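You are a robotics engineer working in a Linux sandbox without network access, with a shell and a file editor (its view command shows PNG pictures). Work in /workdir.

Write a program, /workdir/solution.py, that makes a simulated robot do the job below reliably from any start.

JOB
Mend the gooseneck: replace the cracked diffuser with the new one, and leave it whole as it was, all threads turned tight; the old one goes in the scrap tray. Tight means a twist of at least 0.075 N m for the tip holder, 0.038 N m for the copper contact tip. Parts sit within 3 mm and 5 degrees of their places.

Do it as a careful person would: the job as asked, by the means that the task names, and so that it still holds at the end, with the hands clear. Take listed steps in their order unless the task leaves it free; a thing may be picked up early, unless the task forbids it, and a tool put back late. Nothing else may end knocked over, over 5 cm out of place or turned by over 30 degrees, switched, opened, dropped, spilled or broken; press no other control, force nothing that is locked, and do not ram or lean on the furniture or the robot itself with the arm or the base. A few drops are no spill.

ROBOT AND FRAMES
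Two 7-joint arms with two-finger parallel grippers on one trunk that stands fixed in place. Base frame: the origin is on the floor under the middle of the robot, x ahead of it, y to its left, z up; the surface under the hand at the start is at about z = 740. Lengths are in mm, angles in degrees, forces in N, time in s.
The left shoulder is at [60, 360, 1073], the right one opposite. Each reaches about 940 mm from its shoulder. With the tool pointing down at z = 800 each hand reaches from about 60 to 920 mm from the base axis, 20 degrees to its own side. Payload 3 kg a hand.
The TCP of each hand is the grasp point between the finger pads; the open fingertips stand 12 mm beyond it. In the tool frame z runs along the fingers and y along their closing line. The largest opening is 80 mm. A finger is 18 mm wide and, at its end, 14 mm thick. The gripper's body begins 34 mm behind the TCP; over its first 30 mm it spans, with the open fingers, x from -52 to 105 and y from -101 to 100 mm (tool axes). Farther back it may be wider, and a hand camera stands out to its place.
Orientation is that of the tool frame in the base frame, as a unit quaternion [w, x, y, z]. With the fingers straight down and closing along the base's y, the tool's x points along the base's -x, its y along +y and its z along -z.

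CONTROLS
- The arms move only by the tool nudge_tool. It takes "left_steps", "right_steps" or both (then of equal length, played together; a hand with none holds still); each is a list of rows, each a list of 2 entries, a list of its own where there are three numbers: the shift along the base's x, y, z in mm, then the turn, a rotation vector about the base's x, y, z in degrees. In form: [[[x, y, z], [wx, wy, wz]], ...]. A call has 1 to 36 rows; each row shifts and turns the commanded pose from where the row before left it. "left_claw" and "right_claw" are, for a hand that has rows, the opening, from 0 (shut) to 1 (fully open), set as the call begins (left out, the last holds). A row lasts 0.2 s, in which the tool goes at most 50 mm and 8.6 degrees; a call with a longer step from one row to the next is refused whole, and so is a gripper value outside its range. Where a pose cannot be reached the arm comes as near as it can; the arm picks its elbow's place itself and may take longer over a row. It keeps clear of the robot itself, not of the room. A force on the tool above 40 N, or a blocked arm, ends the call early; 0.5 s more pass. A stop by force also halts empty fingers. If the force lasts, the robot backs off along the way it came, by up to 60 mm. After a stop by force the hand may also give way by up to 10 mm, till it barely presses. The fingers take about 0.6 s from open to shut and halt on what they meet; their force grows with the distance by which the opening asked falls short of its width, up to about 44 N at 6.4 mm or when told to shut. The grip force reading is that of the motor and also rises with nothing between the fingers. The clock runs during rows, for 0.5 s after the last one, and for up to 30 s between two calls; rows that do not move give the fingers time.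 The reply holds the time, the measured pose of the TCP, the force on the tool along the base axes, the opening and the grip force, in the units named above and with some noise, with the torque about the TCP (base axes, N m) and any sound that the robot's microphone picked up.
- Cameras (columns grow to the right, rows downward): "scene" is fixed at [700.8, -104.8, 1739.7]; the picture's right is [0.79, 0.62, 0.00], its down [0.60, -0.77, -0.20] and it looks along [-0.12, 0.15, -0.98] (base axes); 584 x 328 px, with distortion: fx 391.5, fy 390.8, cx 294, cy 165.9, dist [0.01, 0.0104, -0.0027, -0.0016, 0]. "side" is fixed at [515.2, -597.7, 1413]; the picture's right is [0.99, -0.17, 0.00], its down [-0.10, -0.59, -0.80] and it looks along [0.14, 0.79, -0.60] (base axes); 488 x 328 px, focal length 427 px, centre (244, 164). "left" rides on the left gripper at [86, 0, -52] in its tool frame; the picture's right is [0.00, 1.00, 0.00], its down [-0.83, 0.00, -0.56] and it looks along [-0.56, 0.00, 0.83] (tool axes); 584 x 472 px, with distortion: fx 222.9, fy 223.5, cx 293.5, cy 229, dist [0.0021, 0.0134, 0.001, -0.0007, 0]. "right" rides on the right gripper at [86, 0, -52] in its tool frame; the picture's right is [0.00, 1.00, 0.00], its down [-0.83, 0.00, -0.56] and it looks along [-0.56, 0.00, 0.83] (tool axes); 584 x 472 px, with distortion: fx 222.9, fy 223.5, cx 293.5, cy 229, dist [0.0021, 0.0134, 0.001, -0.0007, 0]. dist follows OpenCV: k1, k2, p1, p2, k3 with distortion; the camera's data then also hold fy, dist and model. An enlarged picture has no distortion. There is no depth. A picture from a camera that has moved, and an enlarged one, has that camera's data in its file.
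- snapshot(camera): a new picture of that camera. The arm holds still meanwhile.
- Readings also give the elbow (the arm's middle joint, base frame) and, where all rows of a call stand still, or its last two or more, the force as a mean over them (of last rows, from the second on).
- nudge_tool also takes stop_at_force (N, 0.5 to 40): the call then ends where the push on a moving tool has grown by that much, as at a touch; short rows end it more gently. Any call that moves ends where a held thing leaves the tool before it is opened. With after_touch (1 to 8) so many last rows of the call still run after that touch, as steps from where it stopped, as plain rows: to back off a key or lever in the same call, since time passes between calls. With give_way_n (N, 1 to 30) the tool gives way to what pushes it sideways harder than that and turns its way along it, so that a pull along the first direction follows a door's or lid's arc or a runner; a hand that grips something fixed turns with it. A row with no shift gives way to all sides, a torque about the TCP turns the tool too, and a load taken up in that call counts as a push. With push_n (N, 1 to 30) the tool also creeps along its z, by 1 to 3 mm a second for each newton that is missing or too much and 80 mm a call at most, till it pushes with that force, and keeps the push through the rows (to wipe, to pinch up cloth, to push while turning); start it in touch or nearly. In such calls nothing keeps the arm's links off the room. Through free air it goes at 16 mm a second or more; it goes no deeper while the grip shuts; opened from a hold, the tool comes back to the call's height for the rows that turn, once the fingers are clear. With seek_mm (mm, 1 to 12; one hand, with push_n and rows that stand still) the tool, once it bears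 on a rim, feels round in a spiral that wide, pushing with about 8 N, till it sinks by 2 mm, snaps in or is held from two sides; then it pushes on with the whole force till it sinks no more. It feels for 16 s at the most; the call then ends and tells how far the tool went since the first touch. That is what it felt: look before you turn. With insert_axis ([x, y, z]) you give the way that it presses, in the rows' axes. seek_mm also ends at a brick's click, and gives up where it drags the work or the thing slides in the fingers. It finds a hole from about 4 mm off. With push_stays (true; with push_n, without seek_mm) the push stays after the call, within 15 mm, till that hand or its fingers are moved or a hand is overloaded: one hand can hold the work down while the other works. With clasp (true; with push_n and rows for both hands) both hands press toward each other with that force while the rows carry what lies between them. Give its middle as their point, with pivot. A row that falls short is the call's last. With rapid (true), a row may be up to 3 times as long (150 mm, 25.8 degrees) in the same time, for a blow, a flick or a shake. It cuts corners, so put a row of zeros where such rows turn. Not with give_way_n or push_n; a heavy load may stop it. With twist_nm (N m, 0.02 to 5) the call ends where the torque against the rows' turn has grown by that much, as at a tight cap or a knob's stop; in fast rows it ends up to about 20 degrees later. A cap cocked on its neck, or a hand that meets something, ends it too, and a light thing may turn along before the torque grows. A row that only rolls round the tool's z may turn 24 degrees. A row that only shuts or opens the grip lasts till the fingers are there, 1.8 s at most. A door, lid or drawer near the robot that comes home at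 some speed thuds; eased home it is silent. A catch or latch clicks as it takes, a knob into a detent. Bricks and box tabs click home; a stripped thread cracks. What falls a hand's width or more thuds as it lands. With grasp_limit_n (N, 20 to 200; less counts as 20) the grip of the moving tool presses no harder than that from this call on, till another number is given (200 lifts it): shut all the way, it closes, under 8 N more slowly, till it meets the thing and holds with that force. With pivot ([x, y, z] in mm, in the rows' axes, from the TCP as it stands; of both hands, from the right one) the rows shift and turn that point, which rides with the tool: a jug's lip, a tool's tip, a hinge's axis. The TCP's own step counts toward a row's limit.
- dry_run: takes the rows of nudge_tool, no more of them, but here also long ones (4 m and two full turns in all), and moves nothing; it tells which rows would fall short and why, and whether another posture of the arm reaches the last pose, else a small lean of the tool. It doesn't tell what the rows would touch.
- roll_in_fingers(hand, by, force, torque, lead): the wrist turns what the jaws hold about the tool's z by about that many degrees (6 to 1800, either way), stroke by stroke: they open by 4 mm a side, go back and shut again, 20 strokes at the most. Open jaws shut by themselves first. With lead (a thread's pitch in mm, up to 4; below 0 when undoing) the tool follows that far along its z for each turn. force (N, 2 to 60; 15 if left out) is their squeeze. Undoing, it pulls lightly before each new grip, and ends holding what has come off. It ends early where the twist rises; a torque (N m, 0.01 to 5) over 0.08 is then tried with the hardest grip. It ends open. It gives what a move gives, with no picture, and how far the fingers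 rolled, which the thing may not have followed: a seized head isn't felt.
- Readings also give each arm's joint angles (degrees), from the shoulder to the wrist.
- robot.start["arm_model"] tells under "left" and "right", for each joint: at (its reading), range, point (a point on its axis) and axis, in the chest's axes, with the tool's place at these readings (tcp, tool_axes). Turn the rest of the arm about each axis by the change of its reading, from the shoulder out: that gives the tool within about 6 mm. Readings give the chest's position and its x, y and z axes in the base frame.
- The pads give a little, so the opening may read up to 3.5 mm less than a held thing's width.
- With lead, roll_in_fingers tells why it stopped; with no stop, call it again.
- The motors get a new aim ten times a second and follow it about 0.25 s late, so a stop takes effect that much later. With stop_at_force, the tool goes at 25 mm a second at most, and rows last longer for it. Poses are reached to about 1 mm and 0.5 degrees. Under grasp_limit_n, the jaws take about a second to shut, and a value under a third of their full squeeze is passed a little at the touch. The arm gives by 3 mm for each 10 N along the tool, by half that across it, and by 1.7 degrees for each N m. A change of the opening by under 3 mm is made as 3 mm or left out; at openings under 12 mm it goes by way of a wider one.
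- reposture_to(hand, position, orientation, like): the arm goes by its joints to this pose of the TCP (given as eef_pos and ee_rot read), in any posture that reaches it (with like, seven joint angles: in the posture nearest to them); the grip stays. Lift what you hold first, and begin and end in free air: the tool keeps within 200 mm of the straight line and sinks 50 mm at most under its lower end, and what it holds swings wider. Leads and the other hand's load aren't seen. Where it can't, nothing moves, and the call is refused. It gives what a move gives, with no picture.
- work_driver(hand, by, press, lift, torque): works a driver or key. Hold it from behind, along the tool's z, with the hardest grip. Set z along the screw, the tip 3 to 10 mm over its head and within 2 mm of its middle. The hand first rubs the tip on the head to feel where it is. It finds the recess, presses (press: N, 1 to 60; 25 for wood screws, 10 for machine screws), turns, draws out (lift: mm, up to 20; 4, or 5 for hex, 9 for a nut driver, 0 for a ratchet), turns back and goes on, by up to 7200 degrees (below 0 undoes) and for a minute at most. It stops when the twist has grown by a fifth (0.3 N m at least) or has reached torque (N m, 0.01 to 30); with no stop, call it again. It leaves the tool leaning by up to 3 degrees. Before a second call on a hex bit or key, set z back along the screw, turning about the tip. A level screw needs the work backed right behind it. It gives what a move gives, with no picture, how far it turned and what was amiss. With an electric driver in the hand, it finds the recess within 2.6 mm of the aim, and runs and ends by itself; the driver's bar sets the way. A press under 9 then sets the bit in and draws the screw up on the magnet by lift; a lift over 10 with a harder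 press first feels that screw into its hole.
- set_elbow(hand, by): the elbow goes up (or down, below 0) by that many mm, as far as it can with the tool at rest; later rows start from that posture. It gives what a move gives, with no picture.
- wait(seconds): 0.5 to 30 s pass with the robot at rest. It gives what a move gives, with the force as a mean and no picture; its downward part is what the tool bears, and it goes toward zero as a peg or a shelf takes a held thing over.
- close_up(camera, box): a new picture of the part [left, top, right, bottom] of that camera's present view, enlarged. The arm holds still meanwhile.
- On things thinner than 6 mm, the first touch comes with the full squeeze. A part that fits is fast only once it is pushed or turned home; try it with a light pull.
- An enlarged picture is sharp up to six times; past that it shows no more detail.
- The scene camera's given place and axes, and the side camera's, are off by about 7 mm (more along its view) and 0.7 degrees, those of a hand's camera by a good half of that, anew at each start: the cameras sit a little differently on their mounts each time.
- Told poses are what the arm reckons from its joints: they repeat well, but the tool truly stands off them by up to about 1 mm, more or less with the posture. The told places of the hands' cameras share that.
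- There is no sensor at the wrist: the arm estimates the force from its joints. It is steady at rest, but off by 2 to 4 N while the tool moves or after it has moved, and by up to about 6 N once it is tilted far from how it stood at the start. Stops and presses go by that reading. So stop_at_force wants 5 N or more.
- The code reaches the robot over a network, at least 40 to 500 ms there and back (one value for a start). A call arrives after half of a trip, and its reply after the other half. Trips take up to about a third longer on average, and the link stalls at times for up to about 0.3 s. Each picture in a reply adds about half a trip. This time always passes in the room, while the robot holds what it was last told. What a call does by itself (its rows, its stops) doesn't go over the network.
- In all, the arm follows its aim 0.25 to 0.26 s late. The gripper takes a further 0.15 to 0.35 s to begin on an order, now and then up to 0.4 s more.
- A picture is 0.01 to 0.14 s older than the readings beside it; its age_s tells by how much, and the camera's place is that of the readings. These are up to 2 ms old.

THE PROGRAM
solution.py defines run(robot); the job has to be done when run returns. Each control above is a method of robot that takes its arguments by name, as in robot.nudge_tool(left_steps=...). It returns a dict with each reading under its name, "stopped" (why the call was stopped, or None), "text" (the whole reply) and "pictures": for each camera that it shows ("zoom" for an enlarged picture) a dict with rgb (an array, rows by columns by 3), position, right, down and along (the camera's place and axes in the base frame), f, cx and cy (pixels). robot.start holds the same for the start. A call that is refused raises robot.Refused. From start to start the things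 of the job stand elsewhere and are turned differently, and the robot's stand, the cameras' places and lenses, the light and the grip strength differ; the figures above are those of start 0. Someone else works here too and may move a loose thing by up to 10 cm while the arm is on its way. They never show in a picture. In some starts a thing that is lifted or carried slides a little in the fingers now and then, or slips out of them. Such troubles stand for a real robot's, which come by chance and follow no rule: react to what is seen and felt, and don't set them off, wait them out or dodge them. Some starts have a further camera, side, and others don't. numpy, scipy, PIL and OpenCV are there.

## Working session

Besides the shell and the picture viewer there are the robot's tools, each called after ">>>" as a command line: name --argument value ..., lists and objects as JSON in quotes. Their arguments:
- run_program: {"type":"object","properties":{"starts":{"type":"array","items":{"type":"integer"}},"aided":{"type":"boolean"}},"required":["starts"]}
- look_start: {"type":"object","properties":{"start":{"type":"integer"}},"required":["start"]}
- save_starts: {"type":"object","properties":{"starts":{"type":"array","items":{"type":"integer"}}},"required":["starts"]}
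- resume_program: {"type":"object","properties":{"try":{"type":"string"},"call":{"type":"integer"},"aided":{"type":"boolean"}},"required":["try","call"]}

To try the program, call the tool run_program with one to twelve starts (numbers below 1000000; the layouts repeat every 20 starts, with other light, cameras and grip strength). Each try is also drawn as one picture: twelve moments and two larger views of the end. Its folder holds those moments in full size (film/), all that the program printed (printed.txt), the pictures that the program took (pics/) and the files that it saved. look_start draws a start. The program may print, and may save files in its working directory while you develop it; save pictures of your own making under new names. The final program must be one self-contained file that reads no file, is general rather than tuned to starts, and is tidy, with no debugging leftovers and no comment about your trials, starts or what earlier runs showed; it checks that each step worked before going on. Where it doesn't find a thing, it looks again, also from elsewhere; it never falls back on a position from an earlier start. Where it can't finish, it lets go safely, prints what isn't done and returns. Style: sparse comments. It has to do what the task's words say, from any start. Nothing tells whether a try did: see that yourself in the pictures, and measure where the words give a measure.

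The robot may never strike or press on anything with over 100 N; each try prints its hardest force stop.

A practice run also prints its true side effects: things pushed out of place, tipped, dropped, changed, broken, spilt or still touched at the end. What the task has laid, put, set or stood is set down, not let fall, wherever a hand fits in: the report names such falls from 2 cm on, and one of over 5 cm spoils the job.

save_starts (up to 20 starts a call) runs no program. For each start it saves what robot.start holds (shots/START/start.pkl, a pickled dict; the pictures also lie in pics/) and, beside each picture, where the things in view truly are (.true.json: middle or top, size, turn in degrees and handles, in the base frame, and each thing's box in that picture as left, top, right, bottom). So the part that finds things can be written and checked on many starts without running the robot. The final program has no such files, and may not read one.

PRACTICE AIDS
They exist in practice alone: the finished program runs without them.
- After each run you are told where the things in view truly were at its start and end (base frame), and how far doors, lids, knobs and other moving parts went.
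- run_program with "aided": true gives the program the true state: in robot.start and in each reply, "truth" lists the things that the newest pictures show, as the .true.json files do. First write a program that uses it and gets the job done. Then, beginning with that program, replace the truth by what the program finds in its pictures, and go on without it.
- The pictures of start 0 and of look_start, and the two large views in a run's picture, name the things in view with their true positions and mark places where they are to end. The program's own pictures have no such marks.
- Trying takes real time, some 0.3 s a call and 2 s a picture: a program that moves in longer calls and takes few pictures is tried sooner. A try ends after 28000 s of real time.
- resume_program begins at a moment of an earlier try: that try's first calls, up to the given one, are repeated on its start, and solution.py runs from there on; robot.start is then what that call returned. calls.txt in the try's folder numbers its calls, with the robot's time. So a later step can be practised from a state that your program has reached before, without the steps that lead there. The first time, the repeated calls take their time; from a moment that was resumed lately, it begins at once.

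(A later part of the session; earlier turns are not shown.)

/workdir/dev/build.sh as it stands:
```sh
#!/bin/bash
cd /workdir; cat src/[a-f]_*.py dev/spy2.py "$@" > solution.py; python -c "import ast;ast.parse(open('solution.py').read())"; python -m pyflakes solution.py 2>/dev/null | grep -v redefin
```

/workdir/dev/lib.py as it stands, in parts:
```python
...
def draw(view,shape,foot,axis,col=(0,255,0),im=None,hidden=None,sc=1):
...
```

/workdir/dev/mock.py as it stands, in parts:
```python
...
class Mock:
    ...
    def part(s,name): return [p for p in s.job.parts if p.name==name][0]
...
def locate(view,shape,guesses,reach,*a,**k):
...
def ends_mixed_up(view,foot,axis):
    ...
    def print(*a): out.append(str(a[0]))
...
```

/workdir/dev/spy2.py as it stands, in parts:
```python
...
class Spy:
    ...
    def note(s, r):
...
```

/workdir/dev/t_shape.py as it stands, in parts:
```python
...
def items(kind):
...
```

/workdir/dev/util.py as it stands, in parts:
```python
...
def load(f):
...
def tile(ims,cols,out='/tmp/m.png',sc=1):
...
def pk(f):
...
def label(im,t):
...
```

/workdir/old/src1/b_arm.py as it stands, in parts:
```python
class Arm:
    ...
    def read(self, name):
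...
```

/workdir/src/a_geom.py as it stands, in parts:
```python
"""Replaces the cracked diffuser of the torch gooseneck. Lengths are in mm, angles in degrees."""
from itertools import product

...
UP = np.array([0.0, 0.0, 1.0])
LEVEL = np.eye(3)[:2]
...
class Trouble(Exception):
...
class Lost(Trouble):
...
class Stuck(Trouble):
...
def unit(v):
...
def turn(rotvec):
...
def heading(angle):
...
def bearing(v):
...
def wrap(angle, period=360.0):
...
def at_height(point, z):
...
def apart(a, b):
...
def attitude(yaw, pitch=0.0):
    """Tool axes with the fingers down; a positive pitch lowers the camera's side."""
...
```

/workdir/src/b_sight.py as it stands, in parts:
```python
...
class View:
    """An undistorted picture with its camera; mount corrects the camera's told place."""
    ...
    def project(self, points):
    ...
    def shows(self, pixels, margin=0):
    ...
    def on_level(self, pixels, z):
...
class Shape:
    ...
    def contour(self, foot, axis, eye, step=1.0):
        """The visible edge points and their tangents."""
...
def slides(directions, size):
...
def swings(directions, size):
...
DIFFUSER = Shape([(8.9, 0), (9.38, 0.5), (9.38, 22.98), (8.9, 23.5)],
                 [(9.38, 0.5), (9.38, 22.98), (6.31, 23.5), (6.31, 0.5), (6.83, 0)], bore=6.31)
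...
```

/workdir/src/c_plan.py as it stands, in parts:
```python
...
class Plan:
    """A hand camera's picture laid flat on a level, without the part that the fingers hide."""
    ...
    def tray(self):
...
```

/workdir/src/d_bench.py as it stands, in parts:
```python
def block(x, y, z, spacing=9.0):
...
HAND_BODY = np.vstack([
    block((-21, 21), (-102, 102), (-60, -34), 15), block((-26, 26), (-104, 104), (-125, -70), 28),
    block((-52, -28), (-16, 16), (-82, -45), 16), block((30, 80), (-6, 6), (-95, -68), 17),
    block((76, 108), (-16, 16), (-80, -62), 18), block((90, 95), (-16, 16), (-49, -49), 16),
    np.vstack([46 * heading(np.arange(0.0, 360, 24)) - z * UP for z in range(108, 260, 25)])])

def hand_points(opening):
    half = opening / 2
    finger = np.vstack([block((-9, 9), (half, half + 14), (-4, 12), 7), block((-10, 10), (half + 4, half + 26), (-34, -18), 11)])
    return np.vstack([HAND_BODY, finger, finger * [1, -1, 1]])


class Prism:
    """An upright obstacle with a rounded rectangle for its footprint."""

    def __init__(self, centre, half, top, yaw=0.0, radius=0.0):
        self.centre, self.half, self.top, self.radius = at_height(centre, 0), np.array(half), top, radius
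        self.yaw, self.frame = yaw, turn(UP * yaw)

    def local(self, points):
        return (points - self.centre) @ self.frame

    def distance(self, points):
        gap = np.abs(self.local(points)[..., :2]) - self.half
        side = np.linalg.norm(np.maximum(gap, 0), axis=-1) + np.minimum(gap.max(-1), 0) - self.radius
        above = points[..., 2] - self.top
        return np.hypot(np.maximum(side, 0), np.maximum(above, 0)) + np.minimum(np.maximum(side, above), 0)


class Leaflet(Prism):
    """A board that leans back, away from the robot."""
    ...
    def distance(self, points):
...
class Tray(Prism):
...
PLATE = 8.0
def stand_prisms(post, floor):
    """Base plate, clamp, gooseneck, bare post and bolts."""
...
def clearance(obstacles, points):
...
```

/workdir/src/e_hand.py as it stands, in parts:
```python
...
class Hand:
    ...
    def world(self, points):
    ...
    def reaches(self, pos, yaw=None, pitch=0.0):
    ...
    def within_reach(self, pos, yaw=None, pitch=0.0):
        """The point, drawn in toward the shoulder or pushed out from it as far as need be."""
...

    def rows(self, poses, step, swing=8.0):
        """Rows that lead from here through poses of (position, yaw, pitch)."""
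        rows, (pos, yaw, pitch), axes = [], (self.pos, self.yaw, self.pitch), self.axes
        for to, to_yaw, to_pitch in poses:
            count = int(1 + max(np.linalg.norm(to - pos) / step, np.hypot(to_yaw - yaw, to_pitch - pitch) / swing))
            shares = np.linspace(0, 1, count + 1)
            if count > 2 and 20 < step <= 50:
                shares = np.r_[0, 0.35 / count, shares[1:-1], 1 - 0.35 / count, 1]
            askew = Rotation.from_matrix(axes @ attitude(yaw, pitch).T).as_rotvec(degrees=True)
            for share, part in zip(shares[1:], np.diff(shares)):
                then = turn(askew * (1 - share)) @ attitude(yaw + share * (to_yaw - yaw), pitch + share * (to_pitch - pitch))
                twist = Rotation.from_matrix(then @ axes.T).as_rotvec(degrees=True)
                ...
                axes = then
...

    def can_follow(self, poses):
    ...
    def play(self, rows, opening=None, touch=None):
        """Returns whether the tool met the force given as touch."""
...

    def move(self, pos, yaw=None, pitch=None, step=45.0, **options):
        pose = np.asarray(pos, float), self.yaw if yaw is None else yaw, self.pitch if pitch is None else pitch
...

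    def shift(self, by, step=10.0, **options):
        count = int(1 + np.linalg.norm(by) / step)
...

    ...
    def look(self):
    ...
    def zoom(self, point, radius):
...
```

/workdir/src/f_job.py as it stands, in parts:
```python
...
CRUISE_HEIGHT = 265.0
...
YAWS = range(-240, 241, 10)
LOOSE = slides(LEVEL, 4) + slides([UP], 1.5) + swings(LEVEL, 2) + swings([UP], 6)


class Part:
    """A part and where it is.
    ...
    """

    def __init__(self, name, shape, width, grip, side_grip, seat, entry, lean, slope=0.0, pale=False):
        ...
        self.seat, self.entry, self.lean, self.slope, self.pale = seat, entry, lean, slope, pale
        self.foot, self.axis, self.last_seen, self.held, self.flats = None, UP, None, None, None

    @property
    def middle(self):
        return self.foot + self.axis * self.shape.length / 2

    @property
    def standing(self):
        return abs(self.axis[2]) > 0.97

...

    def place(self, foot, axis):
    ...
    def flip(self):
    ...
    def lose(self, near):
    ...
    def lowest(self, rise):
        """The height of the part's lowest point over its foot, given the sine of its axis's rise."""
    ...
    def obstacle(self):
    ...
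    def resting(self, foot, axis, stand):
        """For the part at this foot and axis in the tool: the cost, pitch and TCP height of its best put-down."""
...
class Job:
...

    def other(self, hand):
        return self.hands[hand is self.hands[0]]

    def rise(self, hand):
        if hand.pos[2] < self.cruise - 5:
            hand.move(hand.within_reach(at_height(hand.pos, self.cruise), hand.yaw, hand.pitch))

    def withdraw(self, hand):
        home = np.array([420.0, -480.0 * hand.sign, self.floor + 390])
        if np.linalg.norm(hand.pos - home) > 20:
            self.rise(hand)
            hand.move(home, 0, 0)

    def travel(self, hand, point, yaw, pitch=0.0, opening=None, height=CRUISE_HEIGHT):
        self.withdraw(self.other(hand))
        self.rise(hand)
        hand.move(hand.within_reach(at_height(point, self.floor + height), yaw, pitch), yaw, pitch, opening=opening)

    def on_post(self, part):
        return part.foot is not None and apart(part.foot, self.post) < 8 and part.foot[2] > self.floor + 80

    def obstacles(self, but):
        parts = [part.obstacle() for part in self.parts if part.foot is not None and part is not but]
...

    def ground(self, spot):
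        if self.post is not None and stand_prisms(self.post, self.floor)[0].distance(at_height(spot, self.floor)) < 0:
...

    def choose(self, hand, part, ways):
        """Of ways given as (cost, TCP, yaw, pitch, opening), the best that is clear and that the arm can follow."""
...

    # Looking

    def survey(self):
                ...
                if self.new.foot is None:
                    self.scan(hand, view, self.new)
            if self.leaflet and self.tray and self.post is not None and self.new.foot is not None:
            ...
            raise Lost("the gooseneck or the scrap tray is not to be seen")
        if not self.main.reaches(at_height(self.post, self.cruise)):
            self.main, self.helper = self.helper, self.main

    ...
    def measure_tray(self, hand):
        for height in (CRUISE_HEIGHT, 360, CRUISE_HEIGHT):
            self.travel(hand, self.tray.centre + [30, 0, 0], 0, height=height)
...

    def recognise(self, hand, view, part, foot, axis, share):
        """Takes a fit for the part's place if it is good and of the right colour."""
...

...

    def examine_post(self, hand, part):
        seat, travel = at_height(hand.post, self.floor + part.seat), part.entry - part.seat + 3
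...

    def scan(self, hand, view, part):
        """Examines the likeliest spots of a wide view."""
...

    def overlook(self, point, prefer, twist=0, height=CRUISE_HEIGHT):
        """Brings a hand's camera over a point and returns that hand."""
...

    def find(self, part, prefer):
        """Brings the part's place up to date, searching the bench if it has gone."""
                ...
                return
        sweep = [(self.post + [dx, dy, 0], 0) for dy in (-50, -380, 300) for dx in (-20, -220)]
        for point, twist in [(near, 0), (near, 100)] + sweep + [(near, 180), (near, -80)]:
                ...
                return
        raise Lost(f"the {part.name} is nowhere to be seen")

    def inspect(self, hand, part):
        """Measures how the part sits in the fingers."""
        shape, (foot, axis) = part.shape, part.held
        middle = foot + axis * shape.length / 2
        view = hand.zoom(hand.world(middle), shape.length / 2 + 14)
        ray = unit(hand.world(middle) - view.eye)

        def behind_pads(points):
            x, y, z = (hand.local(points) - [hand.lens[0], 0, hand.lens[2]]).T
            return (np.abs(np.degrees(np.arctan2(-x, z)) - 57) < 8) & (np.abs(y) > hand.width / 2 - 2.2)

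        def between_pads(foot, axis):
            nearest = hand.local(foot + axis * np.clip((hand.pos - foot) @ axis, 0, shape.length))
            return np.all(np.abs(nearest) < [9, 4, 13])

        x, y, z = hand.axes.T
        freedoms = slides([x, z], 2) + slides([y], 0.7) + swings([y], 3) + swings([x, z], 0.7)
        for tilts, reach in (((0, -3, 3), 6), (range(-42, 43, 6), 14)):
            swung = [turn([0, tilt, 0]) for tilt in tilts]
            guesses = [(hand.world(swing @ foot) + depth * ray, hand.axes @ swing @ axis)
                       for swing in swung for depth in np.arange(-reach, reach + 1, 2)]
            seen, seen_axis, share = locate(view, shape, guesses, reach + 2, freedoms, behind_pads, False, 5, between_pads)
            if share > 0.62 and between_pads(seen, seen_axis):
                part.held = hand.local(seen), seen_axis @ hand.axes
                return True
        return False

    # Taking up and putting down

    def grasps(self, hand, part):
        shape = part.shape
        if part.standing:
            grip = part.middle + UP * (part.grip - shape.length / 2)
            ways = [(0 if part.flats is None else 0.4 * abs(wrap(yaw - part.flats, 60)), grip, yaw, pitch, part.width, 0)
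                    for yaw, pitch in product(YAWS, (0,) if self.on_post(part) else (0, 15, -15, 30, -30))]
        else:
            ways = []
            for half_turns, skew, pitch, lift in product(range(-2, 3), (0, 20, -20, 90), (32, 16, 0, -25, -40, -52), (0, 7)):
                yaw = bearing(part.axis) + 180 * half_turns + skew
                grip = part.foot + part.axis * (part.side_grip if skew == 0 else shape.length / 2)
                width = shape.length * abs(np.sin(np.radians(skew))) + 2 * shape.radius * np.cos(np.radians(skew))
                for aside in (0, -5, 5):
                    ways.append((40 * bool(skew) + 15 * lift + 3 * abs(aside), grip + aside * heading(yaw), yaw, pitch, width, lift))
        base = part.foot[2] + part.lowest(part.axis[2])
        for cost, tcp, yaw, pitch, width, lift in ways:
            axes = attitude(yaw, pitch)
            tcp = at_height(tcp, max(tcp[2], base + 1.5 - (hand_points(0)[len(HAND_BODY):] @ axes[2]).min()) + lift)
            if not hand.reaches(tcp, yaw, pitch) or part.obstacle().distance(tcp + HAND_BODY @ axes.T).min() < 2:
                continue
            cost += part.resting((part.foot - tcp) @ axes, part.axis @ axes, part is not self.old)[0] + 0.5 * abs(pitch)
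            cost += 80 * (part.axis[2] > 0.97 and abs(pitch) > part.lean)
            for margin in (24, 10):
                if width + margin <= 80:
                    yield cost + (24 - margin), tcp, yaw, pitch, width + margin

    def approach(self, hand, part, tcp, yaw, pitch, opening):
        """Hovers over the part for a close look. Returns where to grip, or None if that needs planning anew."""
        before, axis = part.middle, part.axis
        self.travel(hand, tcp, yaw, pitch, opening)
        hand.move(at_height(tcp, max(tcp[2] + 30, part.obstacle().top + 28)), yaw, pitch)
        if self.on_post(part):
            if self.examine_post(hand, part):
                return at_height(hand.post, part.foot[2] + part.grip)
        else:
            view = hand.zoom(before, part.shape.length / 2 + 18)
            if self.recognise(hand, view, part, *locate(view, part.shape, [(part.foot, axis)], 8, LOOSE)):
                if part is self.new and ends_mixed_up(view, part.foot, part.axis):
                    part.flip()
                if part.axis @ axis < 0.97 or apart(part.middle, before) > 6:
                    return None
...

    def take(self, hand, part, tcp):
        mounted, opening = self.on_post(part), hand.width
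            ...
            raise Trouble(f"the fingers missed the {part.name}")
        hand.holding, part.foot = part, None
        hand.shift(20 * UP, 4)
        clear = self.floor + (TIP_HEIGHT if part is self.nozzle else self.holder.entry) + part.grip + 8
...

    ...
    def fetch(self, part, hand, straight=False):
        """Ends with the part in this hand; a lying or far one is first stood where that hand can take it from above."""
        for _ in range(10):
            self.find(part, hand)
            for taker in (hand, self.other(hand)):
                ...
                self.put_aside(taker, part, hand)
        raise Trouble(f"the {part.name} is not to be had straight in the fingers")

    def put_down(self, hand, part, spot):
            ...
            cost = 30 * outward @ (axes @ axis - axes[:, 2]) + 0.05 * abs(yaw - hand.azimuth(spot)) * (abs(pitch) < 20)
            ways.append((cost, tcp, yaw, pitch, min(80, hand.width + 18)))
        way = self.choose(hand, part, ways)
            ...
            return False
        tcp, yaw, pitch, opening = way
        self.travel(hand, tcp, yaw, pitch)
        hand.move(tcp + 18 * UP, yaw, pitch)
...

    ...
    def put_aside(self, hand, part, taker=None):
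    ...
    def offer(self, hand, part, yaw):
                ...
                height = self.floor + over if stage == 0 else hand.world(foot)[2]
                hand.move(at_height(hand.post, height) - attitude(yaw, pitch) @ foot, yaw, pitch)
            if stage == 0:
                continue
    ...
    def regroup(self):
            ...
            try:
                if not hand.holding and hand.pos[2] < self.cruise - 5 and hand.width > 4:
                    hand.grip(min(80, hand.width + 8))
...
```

View /tmp/m.png

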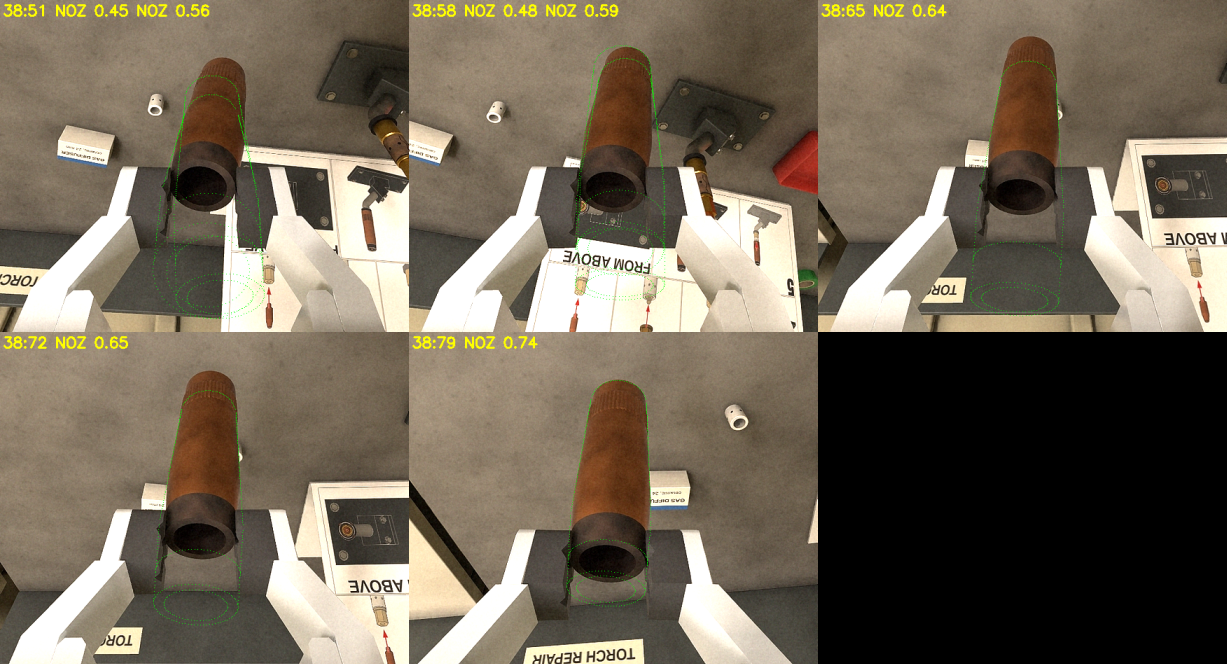

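```bash
cd /workdir && rm -rf old/src3 && cp -r src old/src3 && python - <<'E'
import re
p='src/f_job.py'; s=open(p).read()
def rep(a,b,n=1):
    global s
    assert s.count(a)==n,(s.count(a),a); s=s.replace(a,b)
def between(a,b,new):
    global s
    i=s.index(a); j=s.index(b,i); s=s[:i]+new+s[j:]

rep('''LOOSE = slides(LEVEL, 4) + slides([UP], 1.5) + swings(LEVEL, 2) + swings([UP], 6)
''','''LOOSE = slides(LEVEL, 4) + slides([UP], 1.5) + swings(LEVEL, 2) + swings([UP], 6)

Way = namedtuple("Way", "cost tcp yaw pitch opening push", defaults=[np.zeros(3)])
''')
rep('''        self.foot, self.axis, self.last_seen, self.held, self.flats = None, UP, None, None, None
''','''        self.foot, self.axis, self.last_seen, self.held, self.flats = None, UP, None, None, None
        self.misses, self.decoys = 0, []
''')
between('''    @property
    def cruise(self):''','''    def other(''','''    def cruise(self, hand):
        """The height to travel at. A part is carried no higher than needed, even if it hangs by its very end."""
        if not hand.holding:
            return self.floor + CRUISE_HEIGHT
        return max(thing.top for thing in self.obstacles() if thing is not self.leaflet) + hand.holding.shape.length + 22

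''')
between('''    def rise(self, hand):''','''    def on_post(''','''    def rise(self, hand):
        if hand.pos[2] < self.cruise(hand) - 5:
            hand.move(hand.within_reach(at_height(hand.pos, self.cruise(hand)), hand.yaw, hand.pitch))

    def withdraw(self, hand):
        home = np.array([420.0, -480.0 * hand.sign, self.floor + 390])
        if np.linalg.norm(hand.pos - home) > 20:
            self.rise(hand)
            hand.glide(hand.route(home, 0, 0))

    def travel(self, hand, point, yaw, pitch=0.0, opening=None, height=None):
        self.withdraw(self.other(hand))
        self.rise(hand)
        point = at_height(point, self.floor + height if height else self.cruise(hand))
        hand.glide(hand.route(point, yaw, pitch), opening=opening)

''')
between('''    def obstacles(self, but):''','''    def ground(''','''    def fixtures(self):
        stand = [] if self.post is None else stand_prisms(self.post, self.floor)
        return stand + [self.leaflet] * bool(self.leaflet)

    def obstacles(self, but=None):
        parts = [part.obstacle() for part in self.parts if part.foot is not None and part is not but]
        return self.fixtures() + parts + [self.tray] * bool(self.tray)

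''')
between('''    def choose(self, hand, part, ways):''','''    # Looking''','''    def room(self, obstacles, way):
        """How far the hand stays from the obstacles."""
        points = way.tcp + hand_points(way.opening) @ attitude(way.yaw, way.pitch).T
        shares = np.linspace(0, 1, 1 + int(np.linalg.norm(way.push) / 20))[:, None, None]
        return clearance(obstacles, points + shares * way.push) if points[:, 2].min() > self.floor + 0.5 else 0.0

    def choose(self, hand, part, ways):
        """The best of the ways that is clear and that the arm can follow."""
        obstacles, ranked = self.obstacles(part), []
        for way in ways:
            cost, tcp, yaw, pitch, _, push = way
            if all(hand.reaches(tcp + by, yaw, pitch) for by in (push, 55 * UP)):
                room = self.room(obstacles, way)
                if room > 2.5:
                    cost += 40 / room + max(0, 25 - room) + 0.02 * abs(yaw - hand.yaw)
                    cost += 60 * sum(np.abs(np.r_[tcp, yaw, pitch] - failed).max() < 12 for failed in self.failed_ways)
                    ranked.append(way._replace(cost=cost))
        for way in sorted(ranked, key=lambda way: way.cost)[:40]:
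            _, tcp, yaw, pitch, _, push = way
            above = hand.route(at_height(tcp, self.cruise(hand)), yaw, pitch)
            beyond = tcp + push - 8 * UP, yaw, pitch + 6 * np.sign(pitch)
            if pitch == 0 or hand.can_follow(above + [(tcp, yaw, pitch), beyond]):
                self.way = np.r_[tcp, yaw, pitch]
                return way
        return None

''')
rep('''                    self.scan(hand, view, self.new)''','''                    self.scan(hand, view, self.new, 0.76)''')
rep('''at_height(self.post, self.cruise)):''','''at_height(self.post, self.cruise(self.main))):''')
rep('''        for height in (CRUISE_HEIGHT, 360, CRUISE_HEIGHT):''','''        for height in (CRUISE_HEIGHT, 360, CRUISE_HEIGHT):''')
between('''    def recognise(self''','''    def examine_post(''','''    def in_sight(self, view, point):
        line = point + np.linspace(0, 1, 120)[:, None] * (view.eye - point)
        return view.shows(view.project(point)) and all(thing.distance(line).min() > -2 for thing in self.fixtures())

    def recognise(self, hand, view, part, foot, axis, share, least=0.6):
        """Takes a fit for the part's place if it is good and of the right colour."""
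        if share < least:
            return False
        outline = view.project(part.shape.contour(foot, axis, view.eye)[0])
        inside = cv2.fillConvexPoly(np.zeros(view.size[::-1], np.uint8), cv2.convexHull(outline.astype(np.int32)), 1)
        tint = (np.median(view.tones[inside > 0], 0) - hand.table_tones) @ [0, 0.6, 1]
        if part.shape is DIFFUSER and (tint < 0.25) != part.pale:
            return False
        reverse = part.shape is DIFFUSER and axis @ part.axis < 0
        part.place(foot, axis)
        if reverse:
            part.flip()
        return True

    def examine(self, hand, part, spot, least=0.68):
        """Looks closely for the part about a spot: standing, lying or, beside other things, leaning."""
        shape = part.shape
        view = hand.zoom(spot, 32 + shape.length / 2)
        crowded = clearance(self.obstacles(part), at_height(spot, self.floor + 5)) < shape.length / 2 + 10
        rises = np.radians([-part.slope, -25, -12, 12, 25, 45] if crowded else [-part.slope])
        axes = [UP] + [heading(float(a)) * np.cos(rise) + UP * np.sin(rise) for rise in rises for a in range(0, 360, 12)]
        guesses = []
        for base, axis in product({self.ground(spot + 12 * heading(float(a))) for a in range(0, 360, 90)}, axes):
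            middle = view.on_level(view.project(spot), base - part.lowest(axis[2]) + axis[2] * shape.length / 2)
            guesses.append((middle - axis * shape.length / 2, axis))
        foot, axis, share = locate(view, shape, guesses, 25, LOOSE, tries=10 if crowded else 5)
        middle = foot + axis * shape.length / 2
        least = min(0.86, least + 0.05 * sum(apart(middle, decoy) < 35 for decoy in part.decoys))
        return self.in_sight(view, middle) and self.recognise(hand, view, part, foot, axis, share, least)

''')
between('''    def scan(self''','''    def overlook(''','''    def scan(self, hand, view, part, least):
        """Examines the likeliest spots of a wide view."""
        level = self.floor + part.shape.radius
        spots = [spot for spot in Plan(view, level).spots(part, self.leaflet, 16) if self.in_sight(view, spot + 8 * UP)][:7]
        if part.last_seen is not None:
            spots[:4] = sorted(spots[:4], key=lambda spot: apart(spot, part.last_seen))
        if self.tray and part.last_seen is not None and self.in_sight(view, at_height(self.tray.centre, level)):
            spots += [at_height(self.tray.centre + k * self.tray.frame[:, 0], level) for k in (0, -40, 40)]
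        return any(self.examine(hand, part, spot, least) for spot in spots)

''')
rep('''    def overlook(self, point, prefer, twist=0, height=CRUISE_HEIGHT):''','''    def overlook(self, point, prefer, twist=0, height=None):''')
between('''        sweep = [(self.post''','''        raise Lost(f"the {part.name} is nowhere''','''        close_by = [(near, 0), (near - [180, 0, 0], 0), (near, 100), (near, 180), (near, -80)]
        all_over = [(self.post + [dx, dy, 0], 0) for dy in (-50, -380, 300) for dx in (-20, -240)]
        for (least, height), (point, twist) in product(((0.76, 360), (0.66, CRUISE_HEIGHT)), close_by + all_over):
            hand = self.overlook(point, prefer, twist, height)
            if self.scan(hand, hand.look(), part, least):
                self.examine(self.overlook(part.middle, prefer, twist), part, part.middle)
                return
''')
between('''        freedoms = slides([x, z], 2)''','''    # Taking up''','''        freedoms = slides([x, z], 2) + slides([y], 0.7) + swings([y], 3) + swings([x, z], 0.7)
        best = 0.62
        for tilts, reach in (((0, -3, 3), 6), (range(-42, 43, 6), 8 + 0.3 * shape.length)):
            swung = [turn([0, tilt, 0]) for tilt in tilts]
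            guesses = [(hand.world(swing @ foot) + depth * ray, hand.axes @ swing @ axis)
                       for swing in swung for depth in np.linspace(-reach, reach, 1 + int(min(reach, 20)))]
            seen, seen_axis, share = locate(view, shape, guesses, reach + 2, freedoms, behind_pads, False, 5, between_pads)
            if share > best and between_pads(seen, seen_axis):
                best, part.held = share + 0.03, (hand.local(seen), seen_axis @ hand.axes)
            if best > 0.8:
                break
            freedoms = freedoms + slides([y], 2) + swings([x, z], 3)
        return best > 0.62

''')
rep('''np.all(np.abs(nearest) < [9, 4, 13])''','''np.all(np.abs(nearest) < [9, 5, 13])''')
between('''    def grasps(self''','''    def take(self''','''    def grasps(self, hand, part):
        if part.standing:
            grip = part.middle + UP * (part.grip - part.shape.length / 2)
            ways = [(0 if part.flats is None else 0.4 * abs(wrap(yaw - part.flats, 60)), grip, yaw, pitch)
                    for yaw, pitch in product(YAWS, (0,) if self.on_post(part) else (0, 15, -15, 30, -30))]
        else:
            ways = [(2 * abs(along), part.foot + part.axis * (part.side_grip + along), bearing(part.axis) + 180 * turns, pitch)
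                    for turns, pitch, along in product(range(-2, 3), (32, 16, 0, -25, -40, -52), (0, -5, 5))]
        width = part.width if part.standing else 2 * part.shape.radius
        for cost, tcp, yaw, pitch in ways:
            axes = attitude(yaw, pitch)
            tcp = at_height(tcp, max(tcp[2], part.base + 1.5 - (finger_points(0) @ axes[2]).min()))
            if hand.reaches(tcp, yaw, pitch) and part.obstacle().distance(tcp + HAND_BODY @ axes.T).min() > 2:
                cost += part.resting((part.foot - tcp) @ axes, part.axis @ axes, part is not self.old)[0] + 0.5 * abs(pitch)
                cost += 80 * (part.axis[2] > 0.97 and abs(pitch) > part.lean)
                yield Way(cost, tcp, yaw, pitch, width + 24)
                yield Way(cost + 14, tcp, yaw, pitch, width + 10)

    def sweeps(self, hand, part):
        """Ways to push the part into the open with the shut fingers."""
        if self.on_post(part):
            return
        obstacles, shape, body = self.obstacles(part), part.shape, part.obstacle()
        core = part.middle + np.linspace(-1, 1, 5)[:, None] * part.axis * (shape.length / 2 - shape.radius)
        for direction, length in product(range(0, 360, 30), (25, 50, 90)):
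            forward, side = heading(float(direction)), heading(direction + 90.0)
            gaps = [clearance(obstacles, core + way * forward) for way in range(0, length + 1, 5)]
            openness = [min(70, clearance(obstacles, at_height(part.middle + way * forward, self.floor))) for way in (0, length)]
            gain = openness[1] - openness[0]
            if gain < 8 or min(gaps) < min(gaps[0], shape.radius) - 2:
                continue
            for quarters, pitch, aside, level in product(range(-6, 4), (0, 25, -25, 45, -45), (0, -7, 7), {part.base, self.floor + PLATE}):
                yaw = direction + 90 * quarters
                points = hand_points(0) @ attitude(yaw, pitch).T
                tcp = at_height(part.middle + aside * side, level + 3 - points[:, 2].min())
                if hand.reaches(tcp, yaw, pitch):
                    back = next(back for back in range(10, 400, 3) if body.distance(tcp - back * forward + points).min() > 5)
                    cost = 0.3 * abs(pitch) + 2 * abs(aside) + level - part.base - 10 * abs(forward @ part.axis) + 0.1 * length - gain
                    yield Way(cost, tcp - back * forward, yaw, pitch, 0, (length + 6) * forward)

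    def sweep(self, hand, part, way):
        self.travel(hand, way.tcp, way.yaw, way.pitch, opening=0)
        if hand.move(way.tcp, way.yaw, way.pitch, touch=8):
            raise Trouble(f"the fingers do not get behind the {part.name}")
        hand.shift(way.push, 5, touch=8)
        part.place(part.foot + at_height(hand.pos - way.tcp, 0), part.axis)
        part.misses = 0
        hand.shift(-5 * unit(way.push))
        self.rise(hand)

    def approach(self, hand, part, way):
        """Hovers over the part for a close look. Returns where to grip, or None if that needs planning anew."""
        before, axis = part.middle, part.axis
        self.travel(hand, way.tcp, way.yaw, way.pitch, way.opening)
        hover = at_height(way.tcp, max(way.tcp[2] + 30, part.obstacle().top + 28))
        tight = not self.on_post(part) and self.room(self.obstacles(part), way) < 12
        if hand.move(hover, way.yaw, way.pitch, touch=8 if tight else None):
            raise Trouble(f"the hand does not get down to the {part.name}")
        if self.on_post(part):
            if self.examine_post(hand, part):
                return at_height(hand.post, part.foot[2] + part.grip)
        else:
            view = hand.zoom(before, part.shape.length / 2 + 18)
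            if self.recognise(hand, view, part, *locate(view, part.shape, [(part.foot, axis)], 8, LOOSE)):
                if part is self.new and ends_mixed_up(view, part.foot, part.axis):
                    part.flip()
                if part.axis @ axis < 0.97 or apart(part.middle, before) > 6:
                    return None
                return way.tcp + np.clip(part.middle - before, [-6, -6, -0.5], [6, 6, 3])
            part.decoys.append(before)
        part.lose(before)
        self.failed_ways.append(self.way)
        return None

''')
rep('''        hand.holding, part.foot = part, None
''','''        hand.holding, part.foot, part.misses, part.decoys = part, None, 0, []
''')
between('''        for _ in range(10):
            self.find(part, hand)''','''        raise Trouble(f"the {part.name} is not to be had straight''','''        for _ in range(12):
            self.find(part, hand)
            means = (self.grasps, self.sweeps) if part.misses < 3 else (self.sweeps, self.grasps)
            for ways, taker in product(means, (hand, self.other(hand))):
                way = self.choose(taker, part, ways(taker, part))
                if way:
                    break
            else:
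                part.decoys.append(part.middle)
                raise Stuck(f"no hand can get at the {part.name}")
            part.misses += 1
            if way.push.any():
                self.sweep(taker, part, way)
                continue
            tcp = self.approach(taker, part, way)
            if tcp is not None:
                self.take(taker, part, tcp)
                if taker is hand and (part.held_straight or not straight):
                    return
                self.put_aside(taker, part, hand)
''')
rep('''            ways.append((cost, tcp, yaw, pitch, min(80, hand.width + 18)))''','''            ways.append(Way(cost, tcp, yaw, pitch, min(80, hand.width + 18)))''')
between('''        tcp, yaw, pitch, opening = way
        self.travel(hand, tcp, yaw, pitch)''','''            self.rise(hand)
            return False''','''        _, tcp, yaw, pitch, opening, _ = way
        self.travel(hand, tcp, yaw, pitch)
        hand.move(at_height(tcp, max(tcp[2] + 18, spot[2] + part.shape.length + 30)), yaw, pitch)
        if not hand.shift(tcp - 8 * UP - hand.pos, 3, touch=6) or hand.pos[2] > tcp[2] + 12:
''')
rep('''                hand.move(at_height(hand.post, height) - attitude(yaw, pitch) @ foot, yaw, pitch)
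''','''                hand.move(at_height(hand.post, height) - attitude(yaw, pitch) @ foot, yaw, pitch, step=10, touch=8)
''')
rep('''hand.pos[2] < self.cruise - 5 and hand.width > 4''','''hand.pos[2] < self.cruise(hand) - 5 and hand.width > 4''')
rep('''    @property
    def standing(self):''','''    @property
    def base(self):
        return self.foot[2] + self.lowest(self.axis[2])

    @property
    def standing(self):''')
open(p,'w').write(s)

p='src/a_geom.py'; s=open(p).read()
rep('from itertools import product','from collections import namedtuple\nfrom itertools import product'); open(p,'w').write(s)

p='src/d_bench.py'; s=open(p).read()
between('def hand_points(','class Prism','''def finger_points(opening):
    half = opening / 2
    finger = np.vstack([block((-9, 9), (half, half + 14), (-4, 12), 7), block((-10, 10), (half + 4, half + 26), (-34, -18), 11)])
    return np.vstack([finger, finger * [1, -1, 1]])


@lru_cache
def hand_points(opening):
    return np.vstack([HAND_BODY, finger_points(opening)])


''')
open(p,'w').write(s)
p='src/a_geom.py'; s=open(p).read()
rep('from itertools import product','from functools import lru_cache\nfrom itertools import product'); open(p,'w').write(s)

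p='src/e_hand.py'; s=open(p).read()
rep('''    def rows(self, poses''','''    def route(self, pos, yaw, pitch):
        """Poses that lead to this one within reach, with the fingers straight down on the way."""
        setting_out = [(self.within_reach(self.pos), self.yaw, 0)] * (abs(self.pitch) > 8)
        arriving = [(self.within_reach(pos), yaw, 0)] * bool(abs(pitch) > 8)
        return setting_out + arriving + [(self.within_reach(pos, yaw, pitch), yaw, pitch)]

    def rows(self, poses''')
between('''    def move(self''','''    def shift(''','''    def glide(self, poses, step=45.0, **options):
        return self.play(self.rows(poses, step), **options)

    def move(self, pos, yaw=None, pitch=None, **options):
        pose = np.asarray(pos, float), self.yaw if yaw is None else yaw, self.pitch if pitch is None else pitch
        return self.glide([pose], **options)

''')
open(p,'w').write(s)
E
dev/build.sh; grep -n "centre(" src/f_job.py | head
```

```text
442:            hand.centre(np.zeros(3), tcp, 0.5)
604:            hand.centre(foot, hand.post + probe)
655:        hand.centre(np.zeros(3), hand.post)
```

```bash
cd /workdir && python - <<'E'
p='src/f_job.py'; s=open(p).read()
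a='''        if part.last_seen is not None:
            spots[:4] = sorted(spots[:4], key=lambda spot: apart(spot, part.last_seen))
'''
assert a in s; s=s.replace(a,''); open(p,'w').write(s)
E
cat > dev/t_ins.py <<'E'
exec(open('dev/lib.py').read())
import re,time
num=lambda s:np.array([float(x) for x in re.findall(r'-?\d+\.?\d*',s)])
class R: pass
def load_job(run,n):
    sts=sorted(int(os.path.basename(f)[:-3]) for f in glob.glob(f'runs/{run}/st/*.pk'))
    st=pickle.load(open(f'runs/{run}/st/{max(k for k in sts if k<=n):03d}.pk','rb'))
    r=R(); r.start=dict(st['start']['first'],pictures=st['start']['pictures']); job=Job(r); job.__dict__.update(st['job'])
    job.tray=st['tray'] and Tray(*st['tray']); job.leaflet=st['leaflet'] and Leaflet(*st['leaflet'])
    for h,s in zip(job.hands,st['hands']): h.__dict__.update(s)
    for p,s in zip(job.parts,st['parts']): p.__dict__.update(s)
    return job
if __name__=='__main__':
  shares=[]; _l=locate
  def locate(*a,**k):
    r=_l(*a,**k); shares.append(round(r[2],2)); return r
  ims=[]; allsh={}
  for run in sorted(sum([[os.path.basename(x) for x in glob.glob(f'runs/{p}')] for p in sys.argv[1:]],[])):
    for l in open(f'runs/{run}/log.txt'):
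        m=re.match(r'\s+fit@(\d+)',l)
        if m: n=int(m[1])
        m=re.match(r'\s+HELD (.*?) (True|False) \[([^\]]*)\] lean (\S+) foot-post \[[^\]]*\]\s*(TRUE \[([^\]]*)\])?',l)
        if not m: continue
        job=load_job(run,n); d=pk(glob.glob(f'runs/{run}/d/{n:03d}_*.pk')[0]); hand=job.hands[d['cam']=='left']; hand.note(d['state'])
        v=View(d['pic'],hand.mount); hand.zoom=lambda *a:v; part=[p for p in job.parts if p.name==m[1]][0]; lean=float(m[4])
        part.held=(np.array([0,0,part.grip]),-UP) if abs(lean)<20 else (num(m[3]),np.array([-np.sin(np.radians(lean)),0,-np.cos(np.radians(lean))]))
        shares.clear(); t=time.time(); ok=job.inspect(hand,part); foot,axis=part.held
        c=hand.world(foot+axis*(9 if part is job.holder else part.shape.length/2)); e=np.linalg.norm(c-num(m[6])) if m[6] else -1
        allsh.setdefault(m[1],[]).append(shares[0])
        if not ok or e>2.5 or len(shares)>1 or np.linalg.norm(foot-num(m[3]))>0.6:
            print(run,n,m[1],ok,shares,'err %.1f'%e,foot,num(m[3]),'%.1fs'%(time.time()-t)); ims.append(label(draw(v,part.shape,hand.world(foot),hand.axes@axis),f'{run[-2:]}:{n} {shares}'))
  for k,v in allsh.items(): print(k,np.percentile(v,[0,5,10,25,50,100]))
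  tile(ims[:24],6,sc=0.45)
E
python dev/t_ins.py '020*' '022*'
```

```text
020_start2 124 new diffuser True [0.52, 0.85] err 0.8 [-3.62 -0.19 14.92] [-3.62 -0.2  14.92] 0.5s
020_start2 193 new diffuser True [0.86] err 3.8 [ 7.98  0.19 16.65] [ 6.84 -0.81 17.71] 0.1s
020_start2 217 new diffuser False [0.89, 0.91] err 19.9 [24.86  0.35  3.55] [24.86  0.35  3.55] 0.6s
020_start2 220 new diffuser True [0.53, 0.72] err 1.5 [-0.74  0.03 16.6 ] [24.86  0.35  3.55] 0.6s
020_start2 228 new diffuser True [0.49, 0.73] err 1.9 [-0.96  0.14 16.15] [24.86  0.35  3.55] 0.5s
020_start2 236 new diffuser True [0.51, 0.73] err 1.5 [-1.1  -0.04 16.76] [24.86  0.35  3.55] 0.6s
020_start2 264 new diffuser True [0.75, 0.75] err 14.6 [22.09 -1.55  6.51] [24.4  -2.58  4.4 ] 0.6s
020_start2 267 new diffuser True [0.73, 0.73] err 1.2 [ 2.04  0.17 15.1 ] [ 0.4   0.05 16.93] 0.4s
020_start2 314 new diffuser True [0.74, 0.73] err 0.7 [ 0.49  0.19 15.2 ] [ 0.46  0.22 15.22] 0.5s
022_start23 131 new diffuser True [0.75, 0.74] err 1.1 [ 0.59  0.06 15.75] [ 0.6   0.04 15.74] 0.6s
022_start23 133 new diffuser True [0.73, 0.72] err 1.9 [ 0.11 -0.48 14.84] [ 0.17 -0.5  14.8 ] 0.5s
022_start23 139 new diffuser True [0.72, 0.72] err 0.9 [ 0.15  0.05 14.97] [ 0.08  0.03 15.04] 0.5s
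022_start35 144 new diffuser True [0.77, 0.77] err 1.2 [ 0.42 -0.16 15.76] [ 0.42 -0.17 15.76] 0.5s
022_start36 125 new diffuser True [0.77, 0.77] err 1.7 [-0.6  -0.2  15.78] [-0.6  -0.2  15.78] 0.5s
022_start36 131 new diffuser True [0.75, 0.75] err 2.0 [-0.44 -0.39 15.87] [-0.44 -0.4  15.87] 0.5s
022_start36 155 tip holder True [0.94] err 2.5 [-0.57  0.25 15.66] [-0.57  0.25 15.68] 0.1s
022_start37 67 tip holder True [0.4, 0.75] err 1.2 [-2.4  -0.03 36.45] [-0.41 -0.   15.65] 0.5s
022_start37 75 tip holder True [0.32, 0.71] err 1.0 [-0.72  0.54 36.34] [-0.41 -0.   15.65] 0.5s
022_start37 83 tip holder True [0.31, 0.74] err 1.8 [-0.38  0.06 36.82] [-0.41 -0.   15.65] 0.5s
022_start37 91 tip holder False [0.27, 0.0] err 18.7 [ 0.   0.  15.5] [-0.41 -0.   15.65] 0.5s
022_start37 99 tip holder False [0.34, 0.61] err 20.0 [ 0.   0.  15.5] [-0.41 -0.   15.65] 0.5s
022_start37 107 tip holder True [0.31, 0.7] err 1.0 [ 0.8   0.42 36.13] [-0.41 -0.   15.65] 0.6s
022_start38 51 nozzle True [0.45, 0.72] err 8.0 [-34.72   1.44  81.7 ] [-0.8   0.   58.09] 0.8s
022_start38 58 nozzle True [0.45, 0.71] err 15.3 [-5.44  5.7  75.07] [-0.8   0.   58.09] 0.8s
022_start38 65 nozzle True [0.62, 0.76] err 4.0 [ 0.48  4.09 85.48] [-0.06  2.77 62.87] 0.8s
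022_start38 72 nozzle True [0.59, 0.73] err 2.7 [-1.57  3.65 86.4 ] [-1.14  2.83 71.24] 0.8s
022_start38 79 nozzle True [0.73, 0.93] err 0.6 [ 1.36  3.62 89.41] [ 4.69  3.53 82.93] 0.8s
022_start38 150 new diffuser True [0.74, 0.71] err 0.9 [-0.3   0.16 15.41] [-0.28  0.15 15.4 ] 0.5s
022_start38 156 new diffuser True [0.76, 0.74] err 1.3 [-0.1   0.02 15.69] [-0.09  0.   15.69] 0.5s
nozzle [0.45 0.61 0.86 0.89 0.9  0.92]
tip holder [0.27 0.32 0.59 0.92 0.92 0.97]
cracked diffuser [0.83 0.84 0.84 0.86 0.88 0.92]
new diffuser [0.49 0.52 0.73 0.76 0.78 0.89]
```

View /tmp/m.png

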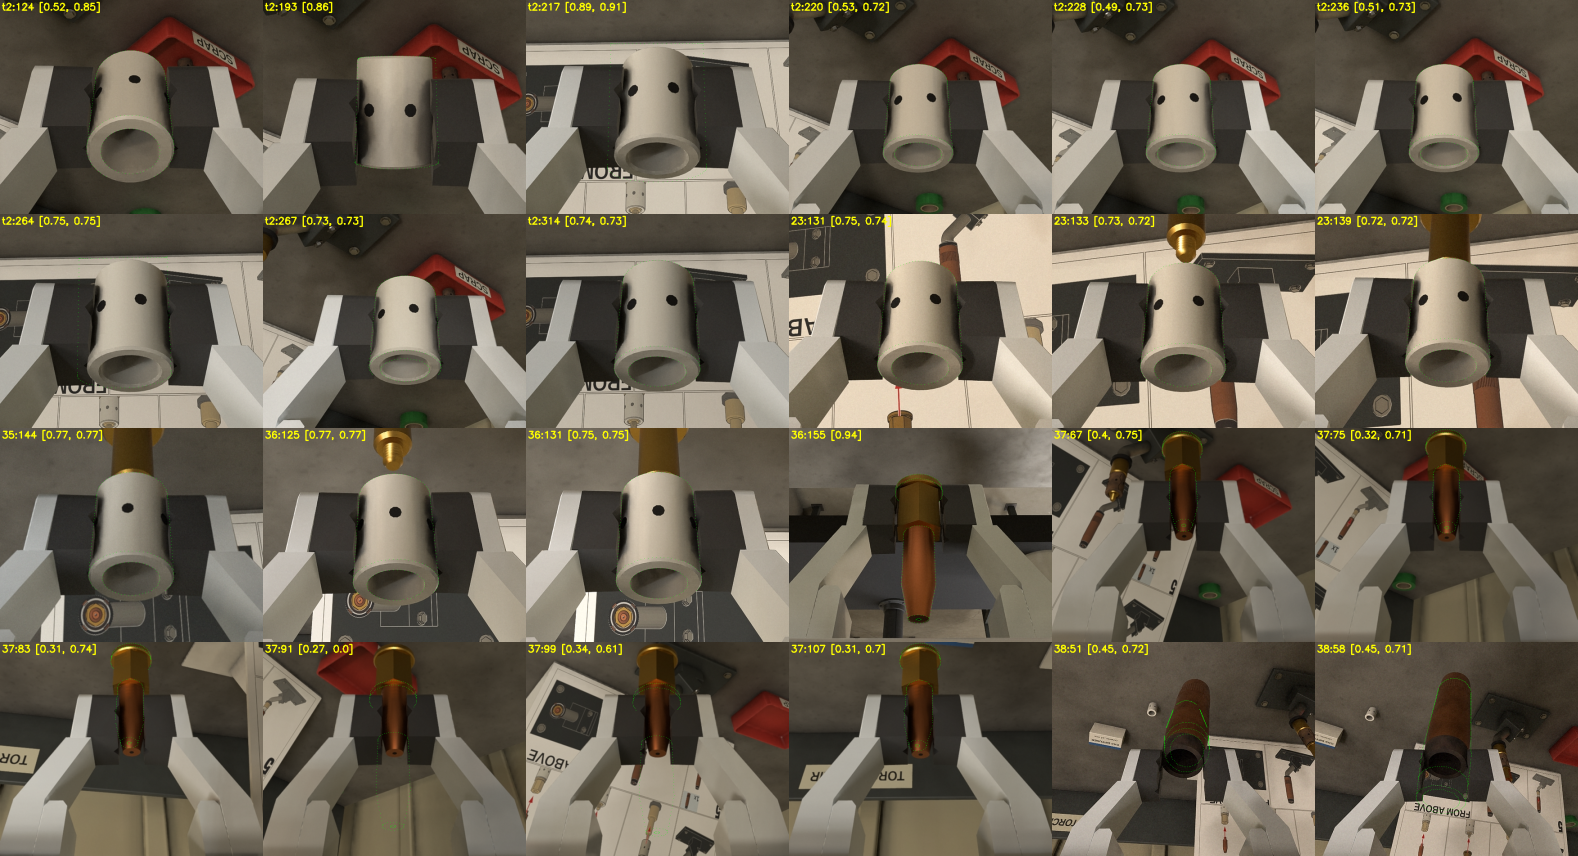

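```bash
cd /workdir && python - <<'E'
p='src/f_job.py'; s=open(p).read()
def between(a,b,new):
    global s
    i=s.index(a); j=s.index(b,i); s=s[:i]+new+s[j:]
between('''    def inspect(self''','''    # Taking up''','''    def inspect(self, hand, part):
        """Measures how the part sits in the fingers: first about where it was, then wherever it may have slid."""
        shape, (foot, axis) = part.shape, part.held
        middle = hand.world(foot + axis * shape.length / 2)

        def behind_pads(points):
            x, y, z = (hand.local(points) - [hand.lens[0], 0, hand.lens[2]]).T
            return (np.abs(np.degrees(np.arctan2(-x, z)) - 57) < 8) & (np.abs(y) > hand.width / 2 - 2.2)

        def between_pads(foot, axis):
            nearest = hand.local(foot + axis * np.clip((hand.pos - foot) @ axis, 0, shape.length))
            return np.all(np.abs(nearest) < [9, 5, 13])

        x, y, z = hand.axes.T
        best = 0.62
        for reach, play, tilts in ((6, 0.7, product([0], (0, -3, 3))),
                                   (8 + 0.3 * shape.length, 2, product((0, -9, 9), range(-42, 43, 6)))):
            view = hand.zoom(middle, shape.length / 2 + 8 + reach)
            depths = np.linspace(-reach, reach, 1 + int(min(reach, 16)))[:, None] * unit(middle - view.eye)
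            swung = [turn([*tilt, 0]) for tilt in tilts]
            guesses = [(hand.world(swing @ foot) + depth, hand.axes @ swing @ axis) for swing in swung for depth in depths]
            freedoms = slides([x, z], 2) + slides([y], play) + swings([y], 3) + swings([x, z], play)
            seen, seen_axis, share = locate(view, shape, guesses, reach + 2, freedoms, behind_pads, False, 6, between_pads)
            if share > best and between_pads(seen, seen_axis):
                best, part.held = share + 0.03, (hand.local(seen), seen_axis @ hand.axes)
            if best > (0.73 if part.pale else 0.8):
                break
        return best > 0.62

''')
open(p,'w').write(s)
E
python dev/t_ins.py '022*37' '022*38' '022*23' | cut -c1-140
```

```text
022_start37 67 tip holder True [0.4, 0.66] err 1.7 [-3.31  0.41 35.09] [-0.41 -0.   15.65] 1.0s
022_start37 75 tip holder False [0.32, 0.43] err 20.5 [ 0.   0.  15.5] [-0.41 -0.   15.65] 1.0s
022_start37 83 tip holder True [0.31, 0.74] err 1.7 [-0.36  0.06 36.78] [-0.41 -0.   15.65] 1.0s
022_start37 91 tip holder False [0.27, 0.48] err 18.7 [ 0.   0.  15.5] [-0.41 -0.   15.65] 0.9s
022_start37 99 tip holder False [0.36, 0.6] err 20.0 [ 0.   0.  15.5] [-0.41 -0.   15.65] 1.0s
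022_start37 107 tip holder False [0.4, 0.58] err 19.8 [ 0.   0.  15.5] [-0.41 -0.   15.65] 1.0s
022_start38 51 nozzle True [0.45, 0.94] err 0.8 [-15.9    9.22  89.95] [-0.8   0.   58.09] 1.6s
022_start38 58 nozzle True [0.45, 0.71] err 14.1 [-4.87  6.01 76.33] [-0.8   0.   58.09] 1.5s
022_start38 65 nozzle True [0.62, 0.93] err 1.2 [-1.34  4.11 89.16] [-0.06  2.77 62.87] 1.5s
022_start38 72 nozzle True [0.59, 0.94] err 0.8 [-0.07  3.87 89.37] [-1.14  2.83 71.24] 1.6s
022_start38 79 nozzle True [0.74, 0.93] err 0.6 [ 1.36  3.62 89.4 ] [ 4.69  3.53 82.93] 1.7s
nozzle [0.45 0.45 0.52 0.71 0.89 0.92]
cracked diffuser [0.85 0.85 0.85 0.85 0.86 0.89]
new diffuser [0.72 0.72 0.73 0.74 0.76 0.83]
tip holder [0.27 0.29 0.31 0.36 0.92 0.93]
```

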